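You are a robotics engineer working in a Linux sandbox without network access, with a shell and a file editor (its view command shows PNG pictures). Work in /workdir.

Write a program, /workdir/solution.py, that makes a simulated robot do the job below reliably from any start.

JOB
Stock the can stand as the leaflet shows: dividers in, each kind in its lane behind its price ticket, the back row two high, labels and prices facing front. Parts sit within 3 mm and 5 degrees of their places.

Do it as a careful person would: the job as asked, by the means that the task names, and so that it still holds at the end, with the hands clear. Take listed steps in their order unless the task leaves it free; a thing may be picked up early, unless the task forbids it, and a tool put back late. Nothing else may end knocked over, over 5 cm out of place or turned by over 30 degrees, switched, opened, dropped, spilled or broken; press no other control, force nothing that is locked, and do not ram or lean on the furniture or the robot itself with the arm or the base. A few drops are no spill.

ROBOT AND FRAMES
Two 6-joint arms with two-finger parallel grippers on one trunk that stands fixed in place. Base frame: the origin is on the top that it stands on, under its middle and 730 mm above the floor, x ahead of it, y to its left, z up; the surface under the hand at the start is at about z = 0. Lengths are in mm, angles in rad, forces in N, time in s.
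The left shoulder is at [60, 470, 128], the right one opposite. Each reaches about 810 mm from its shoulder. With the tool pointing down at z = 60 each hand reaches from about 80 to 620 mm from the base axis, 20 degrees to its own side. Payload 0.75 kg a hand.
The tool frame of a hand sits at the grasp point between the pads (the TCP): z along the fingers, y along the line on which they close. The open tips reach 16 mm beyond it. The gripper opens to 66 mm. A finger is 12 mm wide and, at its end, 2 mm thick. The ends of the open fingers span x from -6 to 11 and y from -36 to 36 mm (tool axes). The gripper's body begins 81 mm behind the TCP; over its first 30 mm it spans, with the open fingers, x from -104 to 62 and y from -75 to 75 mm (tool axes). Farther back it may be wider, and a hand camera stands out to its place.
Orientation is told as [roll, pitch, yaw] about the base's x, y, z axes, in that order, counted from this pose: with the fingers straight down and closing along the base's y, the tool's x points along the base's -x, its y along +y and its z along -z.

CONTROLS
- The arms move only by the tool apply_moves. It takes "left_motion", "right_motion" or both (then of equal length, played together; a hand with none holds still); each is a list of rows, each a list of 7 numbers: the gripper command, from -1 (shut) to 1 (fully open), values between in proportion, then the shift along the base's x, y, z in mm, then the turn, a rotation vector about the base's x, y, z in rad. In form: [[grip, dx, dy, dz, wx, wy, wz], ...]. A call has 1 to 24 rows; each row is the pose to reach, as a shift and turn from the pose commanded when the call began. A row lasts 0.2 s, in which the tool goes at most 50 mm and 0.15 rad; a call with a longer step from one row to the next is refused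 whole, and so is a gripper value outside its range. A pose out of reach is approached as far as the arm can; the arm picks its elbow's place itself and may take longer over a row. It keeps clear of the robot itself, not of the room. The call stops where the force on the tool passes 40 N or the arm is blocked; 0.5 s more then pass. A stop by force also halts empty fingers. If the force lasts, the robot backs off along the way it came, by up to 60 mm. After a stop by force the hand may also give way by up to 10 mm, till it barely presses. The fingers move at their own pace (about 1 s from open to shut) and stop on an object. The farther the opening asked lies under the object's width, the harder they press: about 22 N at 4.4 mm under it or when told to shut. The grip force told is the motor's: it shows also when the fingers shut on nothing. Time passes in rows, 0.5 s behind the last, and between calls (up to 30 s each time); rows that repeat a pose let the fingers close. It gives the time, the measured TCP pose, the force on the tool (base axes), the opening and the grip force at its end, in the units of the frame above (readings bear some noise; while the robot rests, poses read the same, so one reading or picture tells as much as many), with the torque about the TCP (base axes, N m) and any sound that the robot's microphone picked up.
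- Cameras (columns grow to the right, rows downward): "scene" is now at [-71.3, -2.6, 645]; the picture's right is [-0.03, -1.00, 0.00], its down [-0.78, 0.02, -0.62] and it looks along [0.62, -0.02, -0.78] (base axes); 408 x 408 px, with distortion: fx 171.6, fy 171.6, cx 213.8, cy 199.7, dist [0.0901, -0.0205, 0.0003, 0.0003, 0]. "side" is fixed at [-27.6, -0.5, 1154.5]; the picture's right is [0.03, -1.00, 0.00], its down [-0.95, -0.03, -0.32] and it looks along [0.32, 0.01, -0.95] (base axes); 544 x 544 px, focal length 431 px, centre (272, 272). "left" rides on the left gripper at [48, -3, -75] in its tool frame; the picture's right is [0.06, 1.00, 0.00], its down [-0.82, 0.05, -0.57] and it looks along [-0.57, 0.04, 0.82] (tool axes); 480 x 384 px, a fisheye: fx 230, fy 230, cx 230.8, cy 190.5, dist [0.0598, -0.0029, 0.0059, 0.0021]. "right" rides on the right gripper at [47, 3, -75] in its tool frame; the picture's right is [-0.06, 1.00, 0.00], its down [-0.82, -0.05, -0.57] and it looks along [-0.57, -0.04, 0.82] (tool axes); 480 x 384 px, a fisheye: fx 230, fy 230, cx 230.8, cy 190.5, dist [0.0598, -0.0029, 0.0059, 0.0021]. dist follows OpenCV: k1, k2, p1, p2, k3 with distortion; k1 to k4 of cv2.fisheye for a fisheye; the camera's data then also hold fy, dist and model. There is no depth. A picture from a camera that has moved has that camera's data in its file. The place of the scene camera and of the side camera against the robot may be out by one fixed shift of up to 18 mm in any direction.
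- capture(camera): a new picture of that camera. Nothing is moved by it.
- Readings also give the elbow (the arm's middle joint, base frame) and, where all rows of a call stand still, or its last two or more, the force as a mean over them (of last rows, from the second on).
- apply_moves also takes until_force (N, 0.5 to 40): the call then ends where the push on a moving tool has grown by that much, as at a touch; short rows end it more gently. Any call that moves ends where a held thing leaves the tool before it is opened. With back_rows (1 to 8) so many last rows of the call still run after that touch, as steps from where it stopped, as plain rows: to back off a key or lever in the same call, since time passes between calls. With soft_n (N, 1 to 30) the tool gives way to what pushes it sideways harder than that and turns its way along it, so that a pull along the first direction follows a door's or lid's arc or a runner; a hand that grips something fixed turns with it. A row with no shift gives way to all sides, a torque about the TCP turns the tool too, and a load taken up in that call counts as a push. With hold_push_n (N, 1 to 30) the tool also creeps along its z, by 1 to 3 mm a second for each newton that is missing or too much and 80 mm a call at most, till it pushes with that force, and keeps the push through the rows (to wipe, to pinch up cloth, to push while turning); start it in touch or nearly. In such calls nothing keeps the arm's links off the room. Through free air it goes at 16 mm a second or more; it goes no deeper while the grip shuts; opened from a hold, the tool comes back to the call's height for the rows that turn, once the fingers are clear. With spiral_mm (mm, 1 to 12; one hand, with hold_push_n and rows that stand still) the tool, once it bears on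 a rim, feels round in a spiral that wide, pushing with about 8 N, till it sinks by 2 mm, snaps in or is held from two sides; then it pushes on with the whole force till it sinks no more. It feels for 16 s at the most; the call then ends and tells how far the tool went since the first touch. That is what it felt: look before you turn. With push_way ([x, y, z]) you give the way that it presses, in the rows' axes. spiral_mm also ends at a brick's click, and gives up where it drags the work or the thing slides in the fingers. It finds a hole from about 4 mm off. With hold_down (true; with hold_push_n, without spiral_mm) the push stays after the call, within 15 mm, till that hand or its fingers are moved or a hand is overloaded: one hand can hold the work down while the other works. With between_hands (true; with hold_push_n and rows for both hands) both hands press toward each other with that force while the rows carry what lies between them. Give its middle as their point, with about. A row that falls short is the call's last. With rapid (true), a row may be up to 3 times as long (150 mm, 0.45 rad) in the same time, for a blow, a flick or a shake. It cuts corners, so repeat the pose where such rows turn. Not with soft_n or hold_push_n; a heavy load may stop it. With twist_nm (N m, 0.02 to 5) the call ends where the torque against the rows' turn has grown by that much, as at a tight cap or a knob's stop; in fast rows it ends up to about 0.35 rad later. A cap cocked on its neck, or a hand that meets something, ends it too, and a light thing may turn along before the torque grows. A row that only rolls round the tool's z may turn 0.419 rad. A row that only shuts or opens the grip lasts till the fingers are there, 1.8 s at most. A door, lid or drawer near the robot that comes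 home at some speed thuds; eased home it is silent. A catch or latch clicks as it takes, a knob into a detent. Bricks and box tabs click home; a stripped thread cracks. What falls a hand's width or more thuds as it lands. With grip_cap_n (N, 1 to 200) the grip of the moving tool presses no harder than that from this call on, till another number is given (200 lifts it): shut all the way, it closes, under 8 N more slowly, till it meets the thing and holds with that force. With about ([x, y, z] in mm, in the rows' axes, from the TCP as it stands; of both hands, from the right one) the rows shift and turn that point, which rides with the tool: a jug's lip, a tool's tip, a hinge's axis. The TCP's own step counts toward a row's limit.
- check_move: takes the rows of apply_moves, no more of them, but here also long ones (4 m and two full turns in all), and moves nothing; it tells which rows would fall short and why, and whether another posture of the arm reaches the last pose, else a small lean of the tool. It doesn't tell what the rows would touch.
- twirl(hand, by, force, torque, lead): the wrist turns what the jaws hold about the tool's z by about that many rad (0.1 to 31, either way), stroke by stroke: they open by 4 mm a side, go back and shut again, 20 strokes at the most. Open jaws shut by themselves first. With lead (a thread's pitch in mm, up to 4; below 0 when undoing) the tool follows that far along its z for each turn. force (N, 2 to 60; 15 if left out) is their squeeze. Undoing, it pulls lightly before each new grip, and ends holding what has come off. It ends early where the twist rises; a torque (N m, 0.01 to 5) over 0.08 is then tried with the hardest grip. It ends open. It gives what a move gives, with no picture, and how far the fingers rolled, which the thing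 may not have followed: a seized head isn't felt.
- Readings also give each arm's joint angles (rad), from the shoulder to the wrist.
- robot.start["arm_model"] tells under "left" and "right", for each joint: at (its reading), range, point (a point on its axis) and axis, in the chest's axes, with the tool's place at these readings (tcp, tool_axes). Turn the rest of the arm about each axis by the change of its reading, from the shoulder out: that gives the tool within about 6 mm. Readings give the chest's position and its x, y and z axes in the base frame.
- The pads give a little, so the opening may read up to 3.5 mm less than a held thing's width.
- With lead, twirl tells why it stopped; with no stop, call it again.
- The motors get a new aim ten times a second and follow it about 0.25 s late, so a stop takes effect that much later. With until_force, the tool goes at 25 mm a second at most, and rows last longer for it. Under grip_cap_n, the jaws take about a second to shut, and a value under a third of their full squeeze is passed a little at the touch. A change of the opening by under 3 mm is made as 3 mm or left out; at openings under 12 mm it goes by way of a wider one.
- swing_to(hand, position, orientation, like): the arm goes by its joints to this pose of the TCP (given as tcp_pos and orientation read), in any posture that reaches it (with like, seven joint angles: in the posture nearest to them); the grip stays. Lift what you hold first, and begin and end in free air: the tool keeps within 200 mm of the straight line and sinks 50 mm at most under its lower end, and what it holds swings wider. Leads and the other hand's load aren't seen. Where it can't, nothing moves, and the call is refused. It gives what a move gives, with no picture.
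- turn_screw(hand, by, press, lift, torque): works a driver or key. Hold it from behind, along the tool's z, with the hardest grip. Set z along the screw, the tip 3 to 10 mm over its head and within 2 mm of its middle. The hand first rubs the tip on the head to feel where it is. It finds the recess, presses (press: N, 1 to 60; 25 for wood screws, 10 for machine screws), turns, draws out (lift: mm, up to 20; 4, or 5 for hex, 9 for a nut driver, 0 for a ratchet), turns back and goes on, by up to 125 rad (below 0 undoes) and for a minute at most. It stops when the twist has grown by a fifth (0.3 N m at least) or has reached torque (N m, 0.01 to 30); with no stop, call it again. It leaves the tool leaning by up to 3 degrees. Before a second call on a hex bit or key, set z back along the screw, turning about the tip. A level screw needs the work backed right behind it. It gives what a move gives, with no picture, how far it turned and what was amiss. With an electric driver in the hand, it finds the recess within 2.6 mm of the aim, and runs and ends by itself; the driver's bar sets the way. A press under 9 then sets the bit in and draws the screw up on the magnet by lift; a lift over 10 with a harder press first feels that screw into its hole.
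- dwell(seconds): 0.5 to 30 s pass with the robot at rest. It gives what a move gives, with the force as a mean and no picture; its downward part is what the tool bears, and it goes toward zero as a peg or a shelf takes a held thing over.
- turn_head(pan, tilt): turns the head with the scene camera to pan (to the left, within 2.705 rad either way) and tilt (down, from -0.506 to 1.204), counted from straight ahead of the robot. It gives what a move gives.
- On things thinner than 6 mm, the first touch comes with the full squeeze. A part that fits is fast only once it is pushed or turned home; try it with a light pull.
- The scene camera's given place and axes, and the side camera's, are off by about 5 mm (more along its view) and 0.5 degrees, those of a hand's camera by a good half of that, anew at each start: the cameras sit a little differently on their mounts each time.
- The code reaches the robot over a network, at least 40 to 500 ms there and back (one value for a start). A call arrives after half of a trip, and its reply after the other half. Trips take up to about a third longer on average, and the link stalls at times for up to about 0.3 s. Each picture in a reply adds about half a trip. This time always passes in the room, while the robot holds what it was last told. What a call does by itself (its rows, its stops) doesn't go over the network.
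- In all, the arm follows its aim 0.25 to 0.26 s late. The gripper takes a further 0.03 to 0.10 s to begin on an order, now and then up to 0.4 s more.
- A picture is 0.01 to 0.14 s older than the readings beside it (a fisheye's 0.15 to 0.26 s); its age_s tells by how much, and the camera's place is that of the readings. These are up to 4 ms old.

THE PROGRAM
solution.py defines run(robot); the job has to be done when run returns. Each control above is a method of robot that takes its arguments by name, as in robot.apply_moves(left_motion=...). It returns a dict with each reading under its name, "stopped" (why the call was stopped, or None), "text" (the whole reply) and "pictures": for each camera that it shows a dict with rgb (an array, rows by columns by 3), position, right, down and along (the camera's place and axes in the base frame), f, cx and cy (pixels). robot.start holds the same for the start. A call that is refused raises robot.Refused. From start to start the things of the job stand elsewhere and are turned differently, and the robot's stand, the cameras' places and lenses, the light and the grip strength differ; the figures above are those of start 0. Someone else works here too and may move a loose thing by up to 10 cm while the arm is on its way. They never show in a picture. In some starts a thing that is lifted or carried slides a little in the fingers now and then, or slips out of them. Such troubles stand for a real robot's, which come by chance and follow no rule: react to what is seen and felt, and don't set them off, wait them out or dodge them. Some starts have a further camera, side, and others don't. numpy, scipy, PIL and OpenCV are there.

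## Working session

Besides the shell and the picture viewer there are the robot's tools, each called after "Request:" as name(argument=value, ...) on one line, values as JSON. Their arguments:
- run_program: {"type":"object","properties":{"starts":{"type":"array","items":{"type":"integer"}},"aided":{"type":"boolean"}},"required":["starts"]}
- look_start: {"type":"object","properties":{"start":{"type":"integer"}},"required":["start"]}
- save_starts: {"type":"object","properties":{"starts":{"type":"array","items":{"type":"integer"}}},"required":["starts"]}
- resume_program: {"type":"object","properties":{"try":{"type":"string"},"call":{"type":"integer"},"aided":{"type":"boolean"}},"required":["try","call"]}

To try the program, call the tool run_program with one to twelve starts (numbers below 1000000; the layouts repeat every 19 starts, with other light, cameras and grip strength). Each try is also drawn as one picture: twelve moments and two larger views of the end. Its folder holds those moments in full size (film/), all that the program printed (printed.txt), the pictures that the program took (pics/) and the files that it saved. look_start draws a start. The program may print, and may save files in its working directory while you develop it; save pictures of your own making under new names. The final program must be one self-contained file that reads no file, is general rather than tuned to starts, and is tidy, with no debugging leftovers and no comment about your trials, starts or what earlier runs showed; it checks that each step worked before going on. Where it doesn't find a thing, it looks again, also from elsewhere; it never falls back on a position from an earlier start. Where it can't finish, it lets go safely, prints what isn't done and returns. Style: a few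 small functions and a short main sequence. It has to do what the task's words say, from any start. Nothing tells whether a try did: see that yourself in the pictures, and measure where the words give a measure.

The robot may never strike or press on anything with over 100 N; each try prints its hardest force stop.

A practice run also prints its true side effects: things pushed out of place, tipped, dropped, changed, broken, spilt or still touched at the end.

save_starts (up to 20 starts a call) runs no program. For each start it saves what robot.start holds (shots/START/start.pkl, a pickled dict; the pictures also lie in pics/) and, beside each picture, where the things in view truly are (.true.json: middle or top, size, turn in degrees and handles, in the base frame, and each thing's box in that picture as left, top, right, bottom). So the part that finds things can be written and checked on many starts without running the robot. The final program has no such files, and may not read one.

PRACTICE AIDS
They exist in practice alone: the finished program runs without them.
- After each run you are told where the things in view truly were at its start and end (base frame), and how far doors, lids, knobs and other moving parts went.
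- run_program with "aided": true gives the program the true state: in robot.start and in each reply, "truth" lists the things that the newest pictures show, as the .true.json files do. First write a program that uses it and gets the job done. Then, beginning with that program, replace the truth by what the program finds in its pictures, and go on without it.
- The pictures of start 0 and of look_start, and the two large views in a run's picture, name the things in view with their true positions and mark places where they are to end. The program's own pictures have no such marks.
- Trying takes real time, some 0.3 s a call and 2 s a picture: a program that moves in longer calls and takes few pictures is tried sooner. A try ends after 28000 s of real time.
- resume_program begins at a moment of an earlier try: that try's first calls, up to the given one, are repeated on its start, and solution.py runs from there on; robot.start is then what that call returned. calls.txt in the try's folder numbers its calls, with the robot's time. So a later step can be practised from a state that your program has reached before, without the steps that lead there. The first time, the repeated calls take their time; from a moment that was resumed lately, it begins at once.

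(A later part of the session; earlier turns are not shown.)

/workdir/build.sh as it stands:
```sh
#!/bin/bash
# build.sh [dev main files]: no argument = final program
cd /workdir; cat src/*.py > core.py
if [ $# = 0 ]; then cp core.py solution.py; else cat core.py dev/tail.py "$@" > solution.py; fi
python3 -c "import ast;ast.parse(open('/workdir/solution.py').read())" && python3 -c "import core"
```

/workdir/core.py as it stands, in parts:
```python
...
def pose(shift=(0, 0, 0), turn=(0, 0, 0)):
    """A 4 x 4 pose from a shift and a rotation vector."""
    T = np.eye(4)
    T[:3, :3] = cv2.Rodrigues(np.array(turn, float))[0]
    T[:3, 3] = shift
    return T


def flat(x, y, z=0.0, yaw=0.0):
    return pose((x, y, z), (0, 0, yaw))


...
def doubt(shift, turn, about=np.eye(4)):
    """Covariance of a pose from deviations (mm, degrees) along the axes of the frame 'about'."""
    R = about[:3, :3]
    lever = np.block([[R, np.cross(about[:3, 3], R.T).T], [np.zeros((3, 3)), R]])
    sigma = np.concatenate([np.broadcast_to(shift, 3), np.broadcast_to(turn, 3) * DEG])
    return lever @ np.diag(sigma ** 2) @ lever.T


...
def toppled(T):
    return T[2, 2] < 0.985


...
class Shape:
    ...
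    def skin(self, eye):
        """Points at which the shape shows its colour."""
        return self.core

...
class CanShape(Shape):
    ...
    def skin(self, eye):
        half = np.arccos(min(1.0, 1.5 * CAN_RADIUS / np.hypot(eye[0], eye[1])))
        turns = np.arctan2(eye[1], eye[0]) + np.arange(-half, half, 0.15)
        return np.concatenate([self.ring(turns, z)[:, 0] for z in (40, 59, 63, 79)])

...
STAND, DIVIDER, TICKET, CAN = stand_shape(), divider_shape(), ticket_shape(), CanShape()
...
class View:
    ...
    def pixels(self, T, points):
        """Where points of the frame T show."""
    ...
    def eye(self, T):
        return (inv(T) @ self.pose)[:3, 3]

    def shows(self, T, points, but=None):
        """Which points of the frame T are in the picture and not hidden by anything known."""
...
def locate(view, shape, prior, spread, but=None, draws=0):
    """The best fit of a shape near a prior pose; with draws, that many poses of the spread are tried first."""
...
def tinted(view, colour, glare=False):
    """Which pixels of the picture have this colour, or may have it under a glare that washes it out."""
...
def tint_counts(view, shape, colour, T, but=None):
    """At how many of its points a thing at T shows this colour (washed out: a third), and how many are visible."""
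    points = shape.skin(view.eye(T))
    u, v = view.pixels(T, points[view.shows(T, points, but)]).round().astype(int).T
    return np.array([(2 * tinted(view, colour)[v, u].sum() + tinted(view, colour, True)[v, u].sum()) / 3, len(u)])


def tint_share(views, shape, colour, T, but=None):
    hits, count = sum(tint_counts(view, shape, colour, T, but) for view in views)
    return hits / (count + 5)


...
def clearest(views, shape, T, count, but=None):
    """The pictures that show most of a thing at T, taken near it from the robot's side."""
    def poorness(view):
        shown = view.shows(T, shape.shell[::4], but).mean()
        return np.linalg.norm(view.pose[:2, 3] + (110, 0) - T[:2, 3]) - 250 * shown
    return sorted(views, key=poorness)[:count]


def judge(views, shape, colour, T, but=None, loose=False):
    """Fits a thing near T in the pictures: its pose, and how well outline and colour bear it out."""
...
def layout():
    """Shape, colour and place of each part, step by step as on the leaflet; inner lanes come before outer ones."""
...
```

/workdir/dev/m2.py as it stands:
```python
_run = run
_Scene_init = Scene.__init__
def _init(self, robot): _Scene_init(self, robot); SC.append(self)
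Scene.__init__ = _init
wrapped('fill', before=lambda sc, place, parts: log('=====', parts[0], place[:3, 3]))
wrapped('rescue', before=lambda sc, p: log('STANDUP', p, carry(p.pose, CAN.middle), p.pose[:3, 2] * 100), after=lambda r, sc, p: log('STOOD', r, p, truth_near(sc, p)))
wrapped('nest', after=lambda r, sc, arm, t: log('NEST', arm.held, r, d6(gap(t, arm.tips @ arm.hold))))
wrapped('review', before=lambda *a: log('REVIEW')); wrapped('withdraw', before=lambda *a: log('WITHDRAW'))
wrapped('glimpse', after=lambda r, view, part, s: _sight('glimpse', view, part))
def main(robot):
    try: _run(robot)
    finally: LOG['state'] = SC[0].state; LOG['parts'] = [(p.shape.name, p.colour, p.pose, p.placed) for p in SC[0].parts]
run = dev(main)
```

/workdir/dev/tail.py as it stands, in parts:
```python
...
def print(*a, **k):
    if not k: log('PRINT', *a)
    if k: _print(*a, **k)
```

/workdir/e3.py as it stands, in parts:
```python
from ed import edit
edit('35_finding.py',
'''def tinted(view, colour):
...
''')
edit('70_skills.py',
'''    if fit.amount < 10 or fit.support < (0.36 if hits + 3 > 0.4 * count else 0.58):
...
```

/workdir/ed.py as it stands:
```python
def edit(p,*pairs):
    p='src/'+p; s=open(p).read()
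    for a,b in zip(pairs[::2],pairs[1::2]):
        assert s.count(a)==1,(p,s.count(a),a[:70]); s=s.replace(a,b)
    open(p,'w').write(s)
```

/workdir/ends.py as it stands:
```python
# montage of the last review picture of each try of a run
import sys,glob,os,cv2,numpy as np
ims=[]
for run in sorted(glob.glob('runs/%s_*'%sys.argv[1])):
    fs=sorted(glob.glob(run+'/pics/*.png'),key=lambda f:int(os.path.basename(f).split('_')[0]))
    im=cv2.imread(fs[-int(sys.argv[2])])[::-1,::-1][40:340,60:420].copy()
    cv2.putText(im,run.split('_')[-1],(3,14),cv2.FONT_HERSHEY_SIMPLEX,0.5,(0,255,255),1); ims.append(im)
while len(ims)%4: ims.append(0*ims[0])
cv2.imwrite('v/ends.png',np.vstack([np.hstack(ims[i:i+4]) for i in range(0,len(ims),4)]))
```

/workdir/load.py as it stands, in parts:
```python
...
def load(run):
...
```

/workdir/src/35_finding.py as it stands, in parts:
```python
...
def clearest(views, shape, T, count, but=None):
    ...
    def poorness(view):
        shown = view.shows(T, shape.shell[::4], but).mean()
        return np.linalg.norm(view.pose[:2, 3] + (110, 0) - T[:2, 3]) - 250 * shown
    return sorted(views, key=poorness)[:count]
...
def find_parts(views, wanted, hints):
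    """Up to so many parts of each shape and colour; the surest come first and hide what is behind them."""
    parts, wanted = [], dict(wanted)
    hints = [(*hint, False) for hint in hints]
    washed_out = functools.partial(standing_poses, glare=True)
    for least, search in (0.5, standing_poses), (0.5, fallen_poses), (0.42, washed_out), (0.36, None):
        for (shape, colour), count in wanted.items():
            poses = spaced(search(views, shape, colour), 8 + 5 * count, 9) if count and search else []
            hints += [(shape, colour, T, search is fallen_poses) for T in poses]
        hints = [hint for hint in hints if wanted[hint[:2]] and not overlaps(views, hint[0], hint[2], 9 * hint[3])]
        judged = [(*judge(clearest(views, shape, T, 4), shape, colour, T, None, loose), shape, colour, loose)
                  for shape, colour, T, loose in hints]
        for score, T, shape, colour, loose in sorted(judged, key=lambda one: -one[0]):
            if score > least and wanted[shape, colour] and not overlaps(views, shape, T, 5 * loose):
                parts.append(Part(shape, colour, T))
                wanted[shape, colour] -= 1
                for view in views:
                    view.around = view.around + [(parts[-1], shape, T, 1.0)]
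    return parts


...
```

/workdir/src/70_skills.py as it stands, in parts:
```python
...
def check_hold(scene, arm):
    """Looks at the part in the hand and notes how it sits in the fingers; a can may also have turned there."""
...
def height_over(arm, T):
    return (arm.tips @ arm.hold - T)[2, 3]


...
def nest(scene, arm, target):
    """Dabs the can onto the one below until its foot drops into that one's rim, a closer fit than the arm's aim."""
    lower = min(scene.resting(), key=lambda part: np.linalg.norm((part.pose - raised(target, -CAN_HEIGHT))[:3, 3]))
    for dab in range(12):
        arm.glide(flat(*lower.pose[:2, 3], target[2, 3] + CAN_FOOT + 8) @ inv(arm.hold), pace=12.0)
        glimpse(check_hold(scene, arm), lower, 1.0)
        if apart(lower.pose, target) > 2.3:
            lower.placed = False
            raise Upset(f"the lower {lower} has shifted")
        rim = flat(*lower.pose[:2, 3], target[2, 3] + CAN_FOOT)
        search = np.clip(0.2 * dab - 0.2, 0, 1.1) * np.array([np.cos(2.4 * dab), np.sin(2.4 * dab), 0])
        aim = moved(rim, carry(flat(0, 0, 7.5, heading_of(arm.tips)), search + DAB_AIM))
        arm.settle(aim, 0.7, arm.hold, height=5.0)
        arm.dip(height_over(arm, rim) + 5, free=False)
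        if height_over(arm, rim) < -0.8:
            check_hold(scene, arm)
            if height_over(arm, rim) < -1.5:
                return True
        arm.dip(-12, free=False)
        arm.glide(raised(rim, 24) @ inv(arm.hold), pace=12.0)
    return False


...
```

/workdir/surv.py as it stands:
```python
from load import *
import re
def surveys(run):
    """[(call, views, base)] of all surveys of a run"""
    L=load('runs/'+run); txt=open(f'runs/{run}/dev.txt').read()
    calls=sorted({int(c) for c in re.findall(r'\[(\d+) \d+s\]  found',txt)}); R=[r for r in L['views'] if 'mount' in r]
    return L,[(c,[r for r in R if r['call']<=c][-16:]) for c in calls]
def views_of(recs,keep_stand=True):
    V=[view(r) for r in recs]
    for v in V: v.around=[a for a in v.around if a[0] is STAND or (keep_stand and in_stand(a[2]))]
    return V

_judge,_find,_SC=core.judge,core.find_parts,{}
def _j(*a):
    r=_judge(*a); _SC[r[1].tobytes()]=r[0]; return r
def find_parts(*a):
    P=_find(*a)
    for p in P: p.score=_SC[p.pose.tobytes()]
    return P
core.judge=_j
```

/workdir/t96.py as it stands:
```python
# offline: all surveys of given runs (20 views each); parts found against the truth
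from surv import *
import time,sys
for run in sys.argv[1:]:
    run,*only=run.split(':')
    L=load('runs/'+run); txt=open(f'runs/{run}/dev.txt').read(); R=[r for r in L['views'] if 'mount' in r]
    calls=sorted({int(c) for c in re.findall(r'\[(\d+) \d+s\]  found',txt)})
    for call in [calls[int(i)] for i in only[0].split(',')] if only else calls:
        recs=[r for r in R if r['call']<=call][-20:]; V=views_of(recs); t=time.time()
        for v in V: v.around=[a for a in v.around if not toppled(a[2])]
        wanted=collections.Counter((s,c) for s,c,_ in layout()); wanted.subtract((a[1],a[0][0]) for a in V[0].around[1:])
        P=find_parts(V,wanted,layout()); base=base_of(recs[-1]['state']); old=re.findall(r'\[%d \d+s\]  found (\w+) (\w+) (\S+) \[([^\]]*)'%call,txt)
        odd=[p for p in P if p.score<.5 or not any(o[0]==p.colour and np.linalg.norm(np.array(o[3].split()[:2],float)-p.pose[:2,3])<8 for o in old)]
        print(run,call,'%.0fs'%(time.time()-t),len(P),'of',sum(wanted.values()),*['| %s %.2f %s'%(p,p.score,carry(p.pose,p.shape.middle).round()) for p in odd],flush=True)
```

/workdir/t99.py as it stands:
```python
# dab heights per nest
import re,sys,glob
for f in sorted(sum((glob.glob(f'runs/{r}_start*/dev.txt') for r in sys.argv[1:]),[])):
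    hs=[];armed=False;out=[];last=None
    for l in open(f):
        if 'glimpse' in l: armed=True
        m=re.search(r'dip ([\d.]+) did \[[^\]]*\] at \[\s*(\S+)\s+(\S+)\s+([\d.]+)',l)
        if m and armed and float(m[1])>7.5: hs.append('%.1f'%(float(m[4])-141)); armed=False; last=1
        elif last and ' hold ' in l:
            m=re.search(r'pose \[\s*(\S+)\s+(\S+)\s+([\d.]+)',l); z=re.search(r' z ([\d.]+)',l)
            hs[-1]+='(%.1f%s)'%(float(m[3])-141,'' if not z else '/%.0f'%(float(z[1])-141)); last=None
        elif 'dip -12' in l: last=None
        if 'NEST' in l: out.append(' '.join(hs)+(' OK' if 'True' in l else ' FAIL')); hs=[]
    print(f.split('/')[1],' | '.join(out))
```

```bash
cd /workdir && python3 - <<'E'
from ed import edit
edit('70_skills.py', '''    """Dabs the can onto the one below until its foot drops into that one's rim, a closer fit than the arm's aim."""
''', '''    """Dabs the can onto the one below until its foot drops into that one's rim, a closer fit than the arm's aim.

    It is in once it gets clearly lower than the rim, whose height the dabs that end on it tell.
    """
''', '''    for dab in range(12):
''', '''    on_rim = 0.8
    for dab in range(12):
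''', '''        if height_over(arm, rim) < -0.8:
            check_hold(scene, arm)
            if height_over(arm, rim) < -1.5:
''', '''        on_rim = np.clip(height_over(arm, rim), on_rim, 2.8)
        if height_over(arm, rim) < on_rim - 1.6:
            check_hold(scene, arm)
            if height_over(arm, rim) < on_rim - 2.3:
''')
E
./build.sh dev/m2.py; cat > t97.py <<'E'
from surv import *
import time,sys
run='034_start79'; L=load('runs/'+run); R=[r for r in L['views'] if 'mount' in r]
for call in 566,1011,1189,61:
    V=views_of([r for r in R if r['call']<=call][-20:]); T=flat(132,-410.5,5) if call>61 else flat(55.5,-321.8,5)
    for v in V: v.around=[a for a in v.around if not toppled(a[2])]
    near=clearest(V,CAN,T,8); s,T=judge(near[:4],CAN,'green',T); print(call,'judge %.2f'%s, T[:3,3])
    for v in near:
        pts=CAN.skin(v.eye(T)); u,w=v.pixels(T,pts[v.shows(T,pts)]).round().astype(int).T
        f=locate(v,CAN,T,doubt(1,.2))
        h,s,val=(c[w,u] for c in v.hsv)
        if len(u): print('   n',len(u),'strict %.2f glare %.2f'%(tinted(v,'green')[w,u].mean(),tinted(v,'green',True)[w,u].mean()),'yellow %.2f'%tinted(v,'yellow')[w,u].mean(),'sup %.2f %d'%(f.support,f.amount),'hue',np.percentile(h,(20,50,80)).round(),'sat',np.percentile(s,(20,50,80)).round(2),'val',np.percentile(val,(20,50,80)).round(2))
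E
python3 t97.py
```

```text
566 judge 0.28 [ 132.6 -410.2    5.7]
   n 56 strict 0.14 glare 0.55 yellow 0.00 sup 0.53 55 hue [42. 49. 56.] sat [0.2 0.4 0.4] val [0.3 0.4 0.5]
   n 72 strict 0.10 glare 0.64 yellow 0.00 sup 0.53 55 hue [45. 52. 60.] sat [0.2 0.3 0.3] val [0.3 0.4 0.5]
   n 76 strict 0.00 glare 0.49 yellow 0.00 sup 0.50 48 hue [42. 49. 65.] sat [0.1 0.2 0.2] val [0.4 0.5 0.6]
   n 76 strict 0.84 glare 0.97 yellow 0.01 sup 0.56 58 hue [ 78. 104. 116.] sat [0.4 0.5 0.6] val [0.3 0.4 0.6]
   n 14 strict 0.57 glare 0.86 yellow 0.07 sup 0.28 11 hue [52. 68. 83.] sat [0.4 0.5 0.7] val [0.2 0.2 0.2]
   n 39 strict 0.77 glare 0.95 yellow 0.00 sup 0.61 19 hue [ 86. 101. 107.] sat [0.3 0.5 0.5] val [0.3 0.4 0.4]
1011 judge 0.27 [ 132.3 -410.3    5.7]
   n 56 strict 0.05 glare 0.48 yellow 0.00 sup 0.52 56 hue [39. 47. 54.] sat [0.2 0.3 0.4] val [0.3 0.4 0.5]
   n 72 strict 0.11 glare 0.72 yellow 0.00 sup 0.53 54 hue [45. 54. 61.] sat [0.2 0.2 0.3] val [0.3 0.4 0.5]
   n 76 strict 0.05 glare 0.43 yellow 0.00 sup 0.48 48 hue [43. 50. 68.] sat [0.2 0.2 0.2] val [0.3 0.4 0.5]
   n 76 strict 0.88 glare 0.97 yellow 0.03 sup 0.58 58 hue [ 79. 102. 116.] sat [0.4 0.5 0.6] val [0.3 0.3 0.5]
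   n 14 strict 0.64 glare 0.86 yellow 0.00 sup 0.30 10 hue [54. 68. 84.] sat [0.5 0.5 0.7] val [0.2 0.2 0.2]
   n 40 strict 0.82 glare 0.97 yellow 0.00 sup 0.62 19 hue [ 81.  98. 106.] sat [0.3 0.4 0.5] val [0.3 0.4 0.5]
1189 judge 0.27 [ 132.4 -410.3    5.3]
   n 60 strict 0.02 glare 0.52 yellow 0.00 sup 0.51 56 hue [38. 49. 55.] sat [0.2 0.3 0.4] val [0.3 0.4 0.5]
   n 72 strict 0.08 glare 0.69 yellow 0.00 sup 0.53 54 hue [45. 54. 60.] sat [0.2 0.3 0.3] val [0.3 0.4 0.5]
   n 76 strict 0.03 glare 0.53 yellow 0.00 sup 0.49 48 hue [43. 50. 67.] sat [0.1 0.2 0.2] val [0.4 0.5 0.6]
   n 76 strict 0.89 glare 1.00 yellow 0.03 sup 0.61 58 hue [ 83. 104. 117.] sat [0.4 0.5 0.6] val [0.3 0.3 0.6]
   n 16 strict 0.62 glare 0.88 yellow 0.06 sup 0.34 11 hue [52. 74. 88.] sat [0.5 0.6 0.7] val [0.1 0.2 0.2]
   n 38 strict 0.74 glare 0.97 yellow 0.03 sup 0.59 18 hue [ 84.  99. 105.] sat [0.2 0.5 0.5] val [0.3 0.4 0.5]
61 judge 0.53 [  55.4 -321.6    5.5]
   n 76 strict 0.37 glare 0.75 yellow 0.00 sup 0.44 56 hue [45. 56. 70.] sat [0.3 0.3 0.3] val [0.3 0.4 0.5]
   n 68 strict 0.54 glare 0.72 yellow 0.13 sup 0.52 49 hue [45. 66. 75.] sat [0.3 0.5 0.6] val [0.3 0.3 0.5]
   n 68 strict 0.66 glare 0.75 yellow 0.21 sup 0.59 54 hue [ 45.  88. 102.] sat [0.5 0.5 0.6] val [0.3 0.3 0.5]
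   n 56 strict 0.68 glare 0.96 yellow 0.18 sup 0.64 65 hue [ 55.  82. 104.] sat [0.4 0.5 0.5] val [0.4 0.5 0.7]
   n 76 strict 0.33 glare 0.61 yellow 0.00 sup 0.51 50 hue [46. 69. 93.] sat [0.2 0.3 0.3] val [0.3 0.4 0.5]
   n 64 strict 0.78 glare 0.91 yellow 0.03 sup 0.64 61 hue [ 75. 104. 116.] sat [0.3 0.5 0.6] val [0.3 0.5 0.7]
   n 39 strict 0.82 glare 0.95 yellow 0.00 sup 0.59 29 hue [ 79.  94. 100.] sat [0.3 0.4 0.5] val [0.3 0.3 0.4]
   n 42 strict 0.67 glare 0.90 yellow 0.26 sup 0.46 28 hue [ 52.  74. 102.] sat [0.5 0.6 0.7] val [0.2 0.2 0.3]
```

```bash
cd /workdir && python3 - <<'E'
from ed import edit
edit('35_finding.py', "- T[:2, 3]) - 250 * shown", "- T[:2, 3]) - 250 * shown - 1000 * min(shown, 0.2)")
E
./build.sh dev/m2.py; python3 t97.py | grep judge; cat t83.py; cat t86.py; (time python3 t96.py 034_start79) 2>&1 | cut -c1-220
```

```text
< truncated: earlier output is in /tmp/bash_jobs.1000/19e7d36a54c9/stdout >
 judge 0.27 [ 132.3 -410.3    5.7]
1189 judge 0.27 [ 132.4 -410.3    5.3]
61 judge 0.53 [  55.4 -321.6    5.5]
# offline: surveys (20 views) with fallen cans
from surv import *
import time,sys
def offline(run,call,show=False):
    L=load('runs/'+run); R=[r for r in L['views'] if 'mount' in r and r['call']>call][:20 if run>'028' else 16]; V=views_of(R); t=time.time()
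    wanted=collections.Counter((s,c) for s,c,_ in layout()); wanted.subtract((a[1],a[0][0]) for a in V[0].around[1:])
    P=find_parts(V,wanted,layout()); base=base_of(R[-1]['state'])
    print(run,call,'%.0f s'%(time.time()-t), len(P),'of',sum(wanted.values()),'min %.2f'%min([p.score for p in P]+[1]))
    tr={t['name']+str(np.round(np.array(t['centre'])/20)):t for r in R for t in r['truth'] or []}
    for t_ in tr.values():
        if t_['tilt']>5: print('   TRUE',t_['name'],carry(base,t_['centre']),'tilt',t_['tilt'],'yaw',t_['yaw'])
    for p in P:
        o=''
        if toppled(p.pose): o='up %.2f vs %.2f tilt %.0f yaw %.0f'%(right_way_up(V,p,p.pose),right_way_up(V,p,p.pose@END_OVER_END),np.degrees(np.arccos(p.pose[2,2])),np.degrees(np.arctan2(*p.pose[1::-1,2])))
        if o or show or p.pose[2,3]>12: print('  ',p,'%.2f'%p.score,carry(p.pose,p.shape.middle),o)
    return L,V,P
CASES='031_start49:377 031_start54:385 031_start53:437 031_start52:670 031_start50:492 031_start52:420 031_start54:512 031_start54:633 031_start49:612 031_start53:630 029_start42:796 029_start45:548 026_start7:642 026_start0:434 026_start0:930 031_start52:735'.split()
if __name__=='__main__':
    A=sys.argv[1:]
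    for a in CASES[int(A[0])::2] if len(A[0])==1 else A:
        run,call=a.split(':'); offline(run,int(call))
# benchmark of the rough stray search
from t83 import *
GT=[('031_start49:377','red',(35,-28,65),45,174),('031_start49:612','red',(35,-28,65),45,174),('031_start49:612','red',(-61,129,26),90,105),
('031_start53:437','blue',(38,103,68),47,165),('031_start53:630','blue',(38,103,68),47,165),('031_start53:544','blue',(38,103,68),47,165),('031_start53:630','green',(-170,364,27),90,-172),
('031_start54:385','red',(55,-32,67),30,-4),('031_start54:512','red',(55,-32,67),30,-4),('031_start54:633','red',(55,-32,67),30,-4),('031_start54:512','blue',(51,178,61),30,-82),
('031_start52:670','green',(59,-326,136),0,0),('031_start50:492','yellow',(192,-276,28),90,9),('031_start52:420','blue',(83,294,44),55,93),
('029_start42:796','green',(195,-320,50),57,79),('026_start0:930','green',(172,-188,27),90,89),('029_start45:548','yellow',(-63,-354,30),90,171),('026_start0:434','blue',(64,203,50),90,-95)]
K=pickle.load(open('known86.pkl','rb')) if os.path.exists('known86.pkl') else {}
def case(g):
    run,call=g[0].split(':'); call=int(call)
    L=load('runs/'+run); R=[r for r in L['views'] if 'mount' in r and r['call']>call][:20 if run>'028' else 16]; V=views_of(R)
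    if g[0] not in K:
        _,_,P=offline(run,call); K[g[0]]=[(p.shape.name.upper(),p.pose) for p in P if not toppled(p.pose) and p.score>.5]; pickle.dump(K,open('known86.pkl','wb'))
    for v in V: v.around=v.around+[(i,SH[n],T,1.0) for i,(n,T) in enumerate(K[g[0]]) if np.linalg.norm(carry(T,CAN.middle)-g[2])>25]
    return V,pose(g[2])@flat(0,0,0,g[4]*DEG)@pose(turn=(0,g[3]*DEG,0))@pose(-CAN.middle)
def off(T,U): return np.linalg.norm(carry(T,CAN.middle)-carry(U,CAN.middle)),np.degrees(np.arccos(min(1,abs(T[:3,2]@U[:3,2]))))
if __name__=='__main__':
    for g in GT[int(sys.argv[1])::int(sys.argv[2])]:
        V,U=case(g); t=time.time(); H=spaced(fallen_poses(V,CAN,g[1]),13,9); t=time.time()-t
        J=[judge(clearest(V,CAN,T,4),CAN,g[1],T,None,True) for T in H]; i=int(np.argmax([j[0] for j in J]))
        r=[k for k,T in enumerate(H) if off(T,U)[0]<10 and off(T,U)[1]<18]; s,W=judge(clearest(V,CAN,U,4),CAN,g[1],U,None,True)
        print(g[0][4:],g[1],'%.0fs'%t,'rank',r[:1],'best %.2f'%J[i][0],np.array(off(J[i][1],U)),'from truth %.2f'%s,np.array(off(W,U)),'wrong %.2f'%max([j[0] for j in J if off(j[1],U)[0]>25]+[0]),flush=True)
Still running in the background as job /tmp/bash_jobs.1000/19e7d36a54c9 (pid 15767).
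```

```bash
cd /workdir && cat /tmp/bash_jobs.1000/19e7d36a54c9/stdout | tail -8; cat > t100.py <<'E'
from surv import *
run='034_start79'; L=load('runs/'+run); R=[r for r in L['views'] if 'mount' in r]
call=566
V=views_of([r for r in R if r['call']<=call][-20:]); T=flat(132,-410.5,5)
for v in V: v.around=[a for a in v.around if not toppled(a[2])]
for v in clearest(V,CAN,T,8):
    print(v.pose[:3,3].round(), 'shown %.2f'%v.shows(T,CAN.shell[::4]).mean(), tint_counts(v,CAN,'green',T))
near=clearest(V,CAN,T,4); print(tint_share(near,CAN,'green',T))
s,U=judge(near,CAN,'green',T); print(s,U[:3,3],tint_share(near,CAN,'green',U))
for v in near:
    f=locate(v,CAN,U,doubt((2.5,2.5,1),(.5,.5,.1))/9); print(f.support,f.amount)
E
python3 t100.py
```

```text
    return V,pose(g[2])@flat(0,0,0,g[4]*DEG)@pose(turn=(0,g[3]*DEG,0))@pose(-CAN.middle)
def off(T,U): return np.linalg.norm(carry(T,CAN.middle)-carry(U,CAN.middle)),np.degrees(np.arccos(min(1,abs(T[:3,2]@U[:3,2]))))
if __name__=='__main__':
    for g in GT[int(sys.argv[1])::int(sys.argv[2])]:
        V,U=case(g); t=time.time(); H=spaced(fallen_poses(V,CAN,g[1]),13,9); t=time.time()-t
        J=[judge(clearest(V,CAN,T,4),CAN,g[1],T,None,True) for T in H]; i=int(np.argmax([j[0] for j in J]))
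        r=[k for k,T in enumerate(H) if off(T,U)[0]<10 and off(T,U)[1]<18]; s,W=judge(clearest(V,CAN,U,4),CAN,g[1],U,None,True)
        print(g[0][4:],g[1],'%.0fs'%t,'rank',r[:1],'best %.2f'%J[i][0],np.array(off(J[i][1],U)),'from truth %.2f'%s,np.array(off(W,U)),'wrong %.2f'%max([j[0] for j in J if off(j[1],U)[0]>25]+[0]),flush=True)
[  55. -398.  313.] shown 1.00 [16. 56.]
[ -36. -399.  311.] shown 1.00 [22.7 72. ]
[ 143. -385.  311.] shown 1.00 [0. 0.]
[-116. -387.  311.] shown 1.00 [13. 76.]
[  84. -228.  311.] shown 1.00 [65.3 76. ]
[  -6. -218.  312.] shown 0.25 [ 9.7 16. ]
[-176. -217.  312.] shown 0.29 [33. 38.]
[ -95. -217.  310.] shown 0.00 [0. 0.]
0.24720893141945777
0.2832361491667949 [ 132.6 -410.2    5.7] 0.22966507177033493
0.5281201420093582 55.81640059977749
0.5286849774753785 55.09172146589471
0.8159387949924087 43.85906482858734
0.4938593444804871 48.27777004043391
```

```bash
cd /workdir && kill -- -$(cat /tmp/bash_jobs.1000/19e7d36a54c9/pid); python3 - <<'E'
from ed import edit
edit('35_finding.py', "- T[:2, 3]) - 250 * shown - 1000 * min(shown, 0.2)", "- T[:2, 3]) - 250 * shown",
"""    for least, search in (0.5, standing_poses), (0.5, fallen_poses), (0.42, washed_out), (0.36, None):
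""","""    rounds = (standing_poses, 4, 0.5), (fallen_poses, 4, 0.5), (washed_out, 6, 0.42), (None, 4, 0.36)
    for search, pictures, least in rounds:
""", "judge(clearest(views, shape, T, 4), shape", "judge(clearest(views, shape, T, pictures), shape")
E
./build.sh dev/m2.py; grep -c found runs/034_start79/dev.txt;  (timeout 560 python3 t96.py 034_start79:0,2 > o1.txt 2>&1 &  timeout 560 python3 t96.py 034_start79:1,-1,-2 > o2.txt 2>&1; wait); cut -c1-250 o1.txt o2.txt
```

```text
147
034_start79 61 105s 18 of 19 | green can 0.63 [  49. -404.   49.] | green can 0.55 [ 133. -410.   50.]
034_start79 147 127s 19 of 19 | green can 0.59 [  50. -404.   49.] | green can 0.48 [ 132. -410.   50.] | red ticket 0.46 [  75. -216.   26.] | yellow ticket 0.39 [ -43. -192.   26.]
034_start79 104 108s 19 of 19 | green can 0.61 [ 132. -411.   50.]
034_start79 1189 53s 5 of 5 | green can 0.60 [  49. -405.   49.] | green can 0.53 [ 132. -410.   49.]
034_start79 1144 56s 5 of 5 | green can 0.56 [ 133. -411.   50.]
```

```bash
cd /workdir && ./lg 034_start79 61 61 | cut -c1-120; ./lg 034_start79 147 147 | cut -c1-120 | grep ticket; cat > t100.py <<'E'
from surv import *
run='034_start79'; L=load('runs/'+run); R=[r for r in L['views'] if 'mount' in r]
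call=61
V=views_of([r for r in R if r['call']<=call][-20:])
wanted=collections.Counter((s,c) for s,c,_ in layout())
P=find_parts(V,wanted,layout())
for p in P: print(p,'%.2f'%p.score,p.pose[:3,3])
pickle.dump([(p.shape.name,p.colour,p.pose) for p in P],open('p100.pkl','wb'))
E
python3 t100.py
```

```text
[61] label 10 match 0.71
[61] label -6 match 0.71
[61] label -18 match 0.68
[61] label -56 match 0.71
[61] label -56 match 0.74
[61] label 51 match 0.65
[61] label -18 match 0.34
[61] label 31 match 0.68
[61] label 26 match 0.63
[61] label -32 match 0.42
[61] found white divider 0.84 [58.2 287.1 7. -3.2] 
[61] found white divider 0.82 [56.8 259.4 6.8 -3.1] 
[61] found white divider 0.82 [54.8 231.3 6.8 -3.1] 
[61] found red can 0.75 [-25.2 388.2 5.1 10. ] 
[61] found red can 0.75 [57.2 376.2 5. -6. ] 
[61] found red can 0.71 [68.9 458.8 4.9 -18. ] 
[61] found blue can 0.71 [139.3 364.7 5.8 -56. ] 
[61] found yellow ticket 0.64 [-44.5 -193. 6.1 -10.9] 
[61] found blue can 0.64 [150.1 446.8 6.2 -56. ] 
[61] found yellow can 0.62 [-27.7 -316. 4. 51. ] 
[61] found yellow can 0.62 [138.2 -327.6 5.3 -18. ] 
[61] found yellow can 0.61 [-33.2 -398.9 4.7 31. ] 
[61] found blue can 0.60 [-13.5 470.3 4.6 26. ] 
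[61] found red ticket 0.56 [76.5 -214. 5.2 -13.2] 
[61] found green can 0.53 [55.5 -321.8 5.3 -32. ] 
[61] found green ticket 0.51 [-3.6 -206.6 3.9 -9.3] 
[61] PRINT not all parts were found
[61] WITHDRAW
[147] found red ticket 0.68 [76.9 -214.4 3.4 -10.7] 
[147] found green ticket 0.66 [-2.2 -200.1 2.9 -10. ] 
[147] found blue ticket 0.65 [35.7 -207.4 5.5 -9.7] 
[147] found yellow ticket 0.63 [-44. -193.3 4.9 -10.1] 
white divider 0.84 [ 58.2 287.1   7. ]
white divider 0.82 [ 56.8 259.4   6.8]
white divider 0.82 [ 54.8 231.3   6.8]
red can 0.75 [-25.2 388.2   5.1]
red can 0.75 [ 57.2 376.2   5. ]
red can 0.71 [ 68.9 458.8   4.9]
blue can 0.71 [139.3 364.7   5.8]
yellow ticket 0.64 [ -44.5 -193.     6.1]
blue can 0.64 [150.1 446.8   6.2]
yellow can 0.62 [ -27.7 -316.     4. ]
yellow can 0.62 [ 138.2 -327.6    5.3]
yellow can 0.61 [ -33.2 -398.9    4.7]
blue can 0.60 [-13.5 470.3   4.6]
red ticket 0.56 [  76.5 -214.     5.2]
green can 0.53 [  55.5 -321.8    5.3]
green ticket 0.51 [  -3.6 -206.6    3.9]
green can 0.63 [  49.9 -404.4    5.1]
green can 0.55 [ 134.2 -410.4    6. ]
```

Request:
run_program(starts=[79,80,72,73], aided=true)

```text
start 79: the program ran to its end; ended at 2225 s after 997 calls; force stops 0; side effects: none; picture: runs/035_start79/film.png
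truly, at the start (base frame, mm): divider middle [305.0, 256.0, 52.0], turned -93.0 degrees; divider middle [304.0, 228.0, 52.0], turned -93.0 degrees; divider middle [302.0, 200.0, 52.0], turned -93.0 degrees; blue price ticket middle [284.0, -237.0, 27.0], turned -100.0 degrees; yellow price ticket middle [205.0, -223.0, 27.0], turned -100.0 degrees; red price ticket middle [323.0, -244.0, 27.0], turned -100.0 degrees; green price ticket middle [244.0, -230.0, 27.0], turned -100.0 degrees; herring can middle [233.0, 440.0, 48.0], turned -65.0 degrees; pineapple can middle [213.0, -428.0, 48.0], turned -60.0 degrees; tomato paste can middle [304.0, 346.0, 48.0], turned -97.0 degrees; baked beans can middle [296.0, -434.0, 48.0], turned -117.0 degrees; herring can middle [386.0, 334.0, 48.0], turned -147.0 degrees; pineapple can middle [384.0, -357.0, 48.0], turned -107.0 degrees; tomato paste can middle [316.0, 428.0, 48.0], turned -108.0 degrees; baked beans can middle [379.0, -440.0, 48.0], turned -144.0 degrees; herring can middle [398.0, 416.0, 48.0], turned -148.0 degrees
truly, at the end (base frame, mm): divider middle [338.0, -98.0, 53.0], turned -90.0 degrees; divider middle [338.0, -30.0, 53.0], turned -90.0 degrees; divider middle [338.0, 38.0, 53.0], turned -90.0 degrees; blue price ticket middle [256.0, 72.0, 34.0], turned -90.0 degrees; yellow price ticket middle [256.0, 3.0, 34.0], turned -90.0 degrees; red price ticket middle [256.0, -65.0, 34.0], turned -90.0 degrees; green price ticket middle [257.0, -131.0, 34.0], turned -90.0 degrees; herring can middle [378.0, 71.0, 181.0], turned -90.0 degrees; pineapple can middle [378.0, 3.0, 181.0], turned -89.0 degrees; tomato paste can middle [377.0, -64.0, 97.0], turned -90.0 degrees; baked beans can middle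 [377.0, -133.0, 181.0], turned -91.0 degrees; herring can middle [378.0, 72.0, 97.0], turned -90.0 degrees; pineapple can middle [378.0, 3.0, 97.0], turned -90.0 degrees; tomato paste can middle [377.0, -63.0, 181.0], turned -90.0 degrees; baked beans can middle [297.0, -132.0, 62.0], turned -90.0 degrees; herring can middle [297.0, 74.0, 62.0], turned -91.0 degrees

start 80: the program ran to its end; ended at 1857 s after 939 calls; force stops 0; side effects: none; picture: runs/035_start80/film.png
truly, at the start (base frame, mm): divider middle [396.0, 178.0, 52.0], turned -95.0 degrees; divider middle [393.0, 151.0, 52.0], turned -95.0 degrees; divider middle [391.0, 123.0, 52.0], turned -95.0 degrees; blue price ticket middle [284.0, -292.0, 27.0], turned -93.0 degrees; yellow price ticket middle [204.0, -288.0, 27.0], turned -93.0 degrees; red price ticket middle [324.0, -294.0, 27.0], turned -93.0 degrees; green price ticket middle [244.0, -290.0, 27.0], turned -93.0 degrees; herring can middle [243.0, 390.0, 48.0], turned -73.0 degrees; pineapple can middle [421.0, -495.0, 48.0], turned -59.0 degrees; tomato paste can middle [299.0, 287.0, 48.0], turned -105.0 degrees; baked beans can middle [504.0, -500.0, 48.0], turned -117.0 degrees; herring can middle [378.0, 263.0, 48.0], turned -156.0 degrees; pineapple can middle [592.0, -422.0, 48.0], turned -106.0 degrees; tomato paste can middle [322.0, 367.0, 48.0], turned -117.0 degrees; baked beans can middle [587.0, -504.0, 48.0], turned -143.0 degrees; herring can middle [402.0, 343.0, 48.0], turned -156.0 degrees
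truly, at the end (base frame, mm): divider middle [388.0, -80.0, 53.0], turned -90.0 degrees; divider middle [388.0, -148.0, 53.0], turned -90.0 degrees; divider middle [388.0, -12.0, 53.0], turned -90.0 degrees; blue price ticket middle [307.0, 21.0, 34.0], turned -90.0 degrees; yellow price ticket middle [307.0, -47.0, 34.0], turned -90.0 degrees; red price ticket middle [306.0, -113.0, 34.0], turned -90.0 degrees; green price ticket middle [307.0, -183.0, 34.0], turned -90.0 degrees; herring can middle [427.0, 21.0, 181.0], turned -89.0 degrees; pineapple can middle [347.0, -45.0, 62.0], turned -89.0 degrees; tomato paste can middle [346.0, -115.0, 62.0], turned -90.0 degrees; baked beans can middle [428.0, -182.0, 181.0], turned -90.0 degrees; herring can middle [427.0, 21.0, 97.0], turned -90.0 degrees; pineapple can middle [426.0, -46.0, 97.0], turned -89.0 degrees; tomato paste can middle [428.0, -114.0, 181.0], turned -90.0 degrees; baked beans can middle [347.0, -182.0, 62.0], turned -90.0 degrees; herring can middle [348.0, 22.0, 62.0], turned -90.0 degrees

start 72: the program ran to its end; ended at 1658 s after 772 calls; force stops 0; side effects: none; picture: runs/035_start72/film.png
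truly, at the start (base frame, mm): divider middle [308.0, 251.0, 52.0], turned -77.0 degrees; divider middle [315.0, 224.0, 52.0], turned -77.0 degrees; divider middle [321.0, 196.0, 52.0], turned -77.0 degrees; blue price ticket middle [390.0, -248.0, 27.0], turned -86.0 degrees; yellow price ticket middle [311.0, -254.0, 27.0], turned -86.0 degrees; red price ticket middle [430.0, -245.0, 27.0], turned -86.0 degrees; green price ticket middle [351.0, -251.0, 27.0], turned -86.0 degrees; herring can middle [249.0, 423.0, 48.0], turned -49.0 degrees; pineapple can middle [244.0, -446.0, 48.0], turned -50.0 degrees; tomato paste can middle [342.0, 351.0, 48.0], turned -81.0 degrees; baked beans can middle [327.0, -437.0, 48.0], turned -107.0 degrees; herring can middle [424.0, 361.0, 48.0], turned -132.0 degrees; pineapple can middle [400.0, -345.0, 48.0], turned -97.0 degrees; tomato paste can middle [331.0, 433.0, 48.0], turned -93.0 degrees; baked beans can middle [409.0, -428.0, 48.0], turned -134.0 degrees; herring can middle [414.0, 443.0, 48.0], turned -133.0 degrees
truly, at the end (base frame, mm): divider middle [388.0, -30.0, 53.0], turned -90.0 degrees; divider middle [388.0, 38.0, 53.0], turned -90.0 degrees; divider middle [388.0, -98.0, 53.0], turned -90.0 degrees; blue price ticket middle [306.0, 73.0, 34.0], turned -90.0 degrees; yellow price ticket middle [306.0, 3.0, 34.0], turned -90.0 degrees; red price ticket middle [305.0, -65.0, 34.0], turned -90.0 degrees; green price ticket middle [307.0, -132.0, 34.0], turned -90.0 degrees; herring can middle [347.0, 72.0, 62.0], turned -90.0 degrees; pineapple can middle [426.0, 5.0, 97.0], turned -89.0 degrees; tomato paste can middle [347.0, -64.0, 62.0], turned -90.0 degrees; baked beans can middle [346.0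, -131.0, 62.0], turned -91.0 degrees; herring can middle [427.0, 72.0, 97.0], turned -89.0 degrees; pineapple can middle [346.0, 4.0, 62.0], turned -90.0 degrees; tomato paste can middle [427.0, -63.0, 181.0], turned -90.0 degrees; baked beans can middle [427.0, -132.0, 97.0], turned -91.0 degrees; herring can middle [427.0, 71.0, 181.0], turned -90.0 degrees

start 73: the program ran to its end; ended at 1933 s after 1015 calls; force stops 0; side effects: none; picture: runs/035_start73/film.png
truly, at the start (base frame, mm): divider middle [322.0, 181.0, 52.0], turned -83.0 degrees; divider middle [325.0, 153.0, 52.0], turned -83.0 degrees; divider middle [329.0, 126.0, 52.0], turned -83.0 degrees; blue price ticket middle [306.0, -321.0, 27.0], turned -114.0 degrees; yellow price ticket middle [233.0, -288.0, 27.0], turned -114.0 degrees; red price ticket middle [343.0, -338.0, 27.0], turned -114.0 degrees; green price ticket middle [270.0, -305.0, 27.0], turned -114.0 degrees; herring can middle [259.0, 375.0, 48.0], turned -57.0 degrees; pineapple can middle [264.0, -535.0, 48.0], turned -49.0 degrees; tomato paste can middle [341.0, 291.0, 48.0], turned -89.0 degrees; baked beans can middle [346.0, -525.0, 48.0], turned -106.0 degrees; herring can middle [424.0, 290.0, 48.0], turned -140.0 degrees; pineapple can middle [418.0, -432.0, 48.0], turned -95.0 degrees; tomato paste can middle [342.0, 374.0, 48.0], turned -101.0 degrees; baked beans can middle [429.0, -514.0, 48.0], turned -133.0 degrees; herring can middle [425.0, 372.0, 48.0], turned -140.0 degrees
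truly, at the end (base frame, mm): divider middle [388.0, -80.0, 53.0], turned -90.0 degrees; divider middle [388.0, -148.0, 53.0], turned -90.0 degrees; divider middle [388.0, -12.0, 53.0], turned -90.0 degrees; blue price ticket middle [306.0, 22.0, 34.0], turned -90.0 degrees; yellow price ticket middle [305.0, -47.0, 34.0], turned -90.0 degrees; red price ticket middle [307.0, -114.0, 34.0], turned -90.0 degrees; green price ticket middle [306.0, -181.0, 34.0], turned -90.0 degrees; herring can middle [348.0, 21.0, 62.0], turned -91.0 degrees; pineapple can middle [347.0, -47.0, 62.0], turned -90.0 degrees; tomato paste can middle [348.0, -113.0, 62.0], turned -90.0 degrees; baked beans can middle [347.0, -181.0, 62.0], turned -93.0 degrees; herring can middle [428.0, 21.0, 97.0], turned -90.0 degrees; pineapple can middle [427.0, -45.0, 97.0], turned -91.0 degrees; tomato paste can middle [427.0, -114.0, 181.0], turned -91.0 degrees; baked beans can middle [427.0, -182.0, 97.0], turned -91.0 degrees; herring can middle [429.0, 21.0, 181.0], turned -91.0 degrees
```

```bash
cd /workdir && cat sm; ./sm 035 | cut -c1-200; python3 t99.py 035; python3 ends.py 035 2
```

```text
#!/bin/bash
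# sm RUN : one-line-per-event summary
for d in runs/$1_*; do echo "## $d $(tail -1 $d/dev.txt)"; grep -E "PRINT|=====|TEXT|NEST" $d/dev.txt | awk '/=====/{cur=$4" "$5" "$6$7$8$9$10; sub(/\[/,"",cur); split($0,a,"[][]"); n=split(a[4],b," "); cur=$4" "$5"@"int(b[1])","int(b[3]); next} /NEST/{if($6=="True")next} {sub(/ [0-9]+s\]/,"]"); print "  " substr($0,1,'${2:-110}') " <" cur ">"}'; done
## runs/035_start72 [772 1658s] real 1647 s, cpu 261
  [61] PRINT not all parts were found <>
## runs/035_start73 [1015 1933s] real 1781 s, cpu 241
  [461] TEXT ['stopped in row 10 (right hand): the held thing left the tool; the commanded pose is now the measu <green can@131,52>
  [461] PRINT the green can is not in the right hand <green can@131,52>
  [519] TEXT ['stopped in row 7 (right hand): the held thing left the tool; the commanded pose is now the measur <green can@131,52>
  [519] PRINT the green can is not in the right hand <green can@131,52>
## runs/035_start79 [997 2224s] real 2026 s, cpu 243
  [462] PRINT the green can is not where it was <green can@51,17>
  [659] TEXT ['stopped in row 4 (right hand): the held thing left the tool; the commanded pose is now the measur <green can@131,136>
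  [659] PRINT the green can is not in the right hand <green can@131,136>
  [775] TEXT ['stopped in row 8 (left hand): the held thing left the tool; the commanded pose is now the measure <blue can@131,136>
  [775] PRINT the blue can is not in the left hand <blue can@131,136>
## runs/035_start80 [939 1857s] real 1735 s, cpu 191
  [743] TEXT ['stopped in row 5 (left hand): the held thing left the tool; the commanded pose is now the measure <blue can@131,136>
  [743] PRINT the blue can is not in the left hand <blue can@131,136>
035_start72 0.1 -0.6 -2.7(-2.4) OK | -2.4(-2.3/-4) OK | -2.6(-2.3) OK | 0.1 0.3 -3.2(-3.0/-4) OK
035_start73 -0.3 -3.4(-3.4) OK | -3.3(-2.6/-4) OK | -1.0(-1.0) -1.2(-1.0) -1.6(-1.3) 0.0 -0.2 0.2 -3.2(-3.2) OK | 1.2 0.6 -2.6(-2.4/-4) OK
035_start79 -3.0(-2.7/-4) OK | -2.8(-2.8/-4) OK | -0.1 0.0 -2.4(-2.5/-4) OK | 0.8 0.5 0.2 0.4 0.6 0.5 0.3 0.7 0.7 0.5 -2.3(-2.2/-4) OK
035_start80 -2.8(-2.7) OK | -2.4(-1.3/-4) 0.9 0.8 -2.1(-1.5/-4) OK | 1.9 -1.9(-1.9/-4) OK | 0.6 0.8 0.4 0.6 0.3 -2.5(-2.1/-4) OK
```

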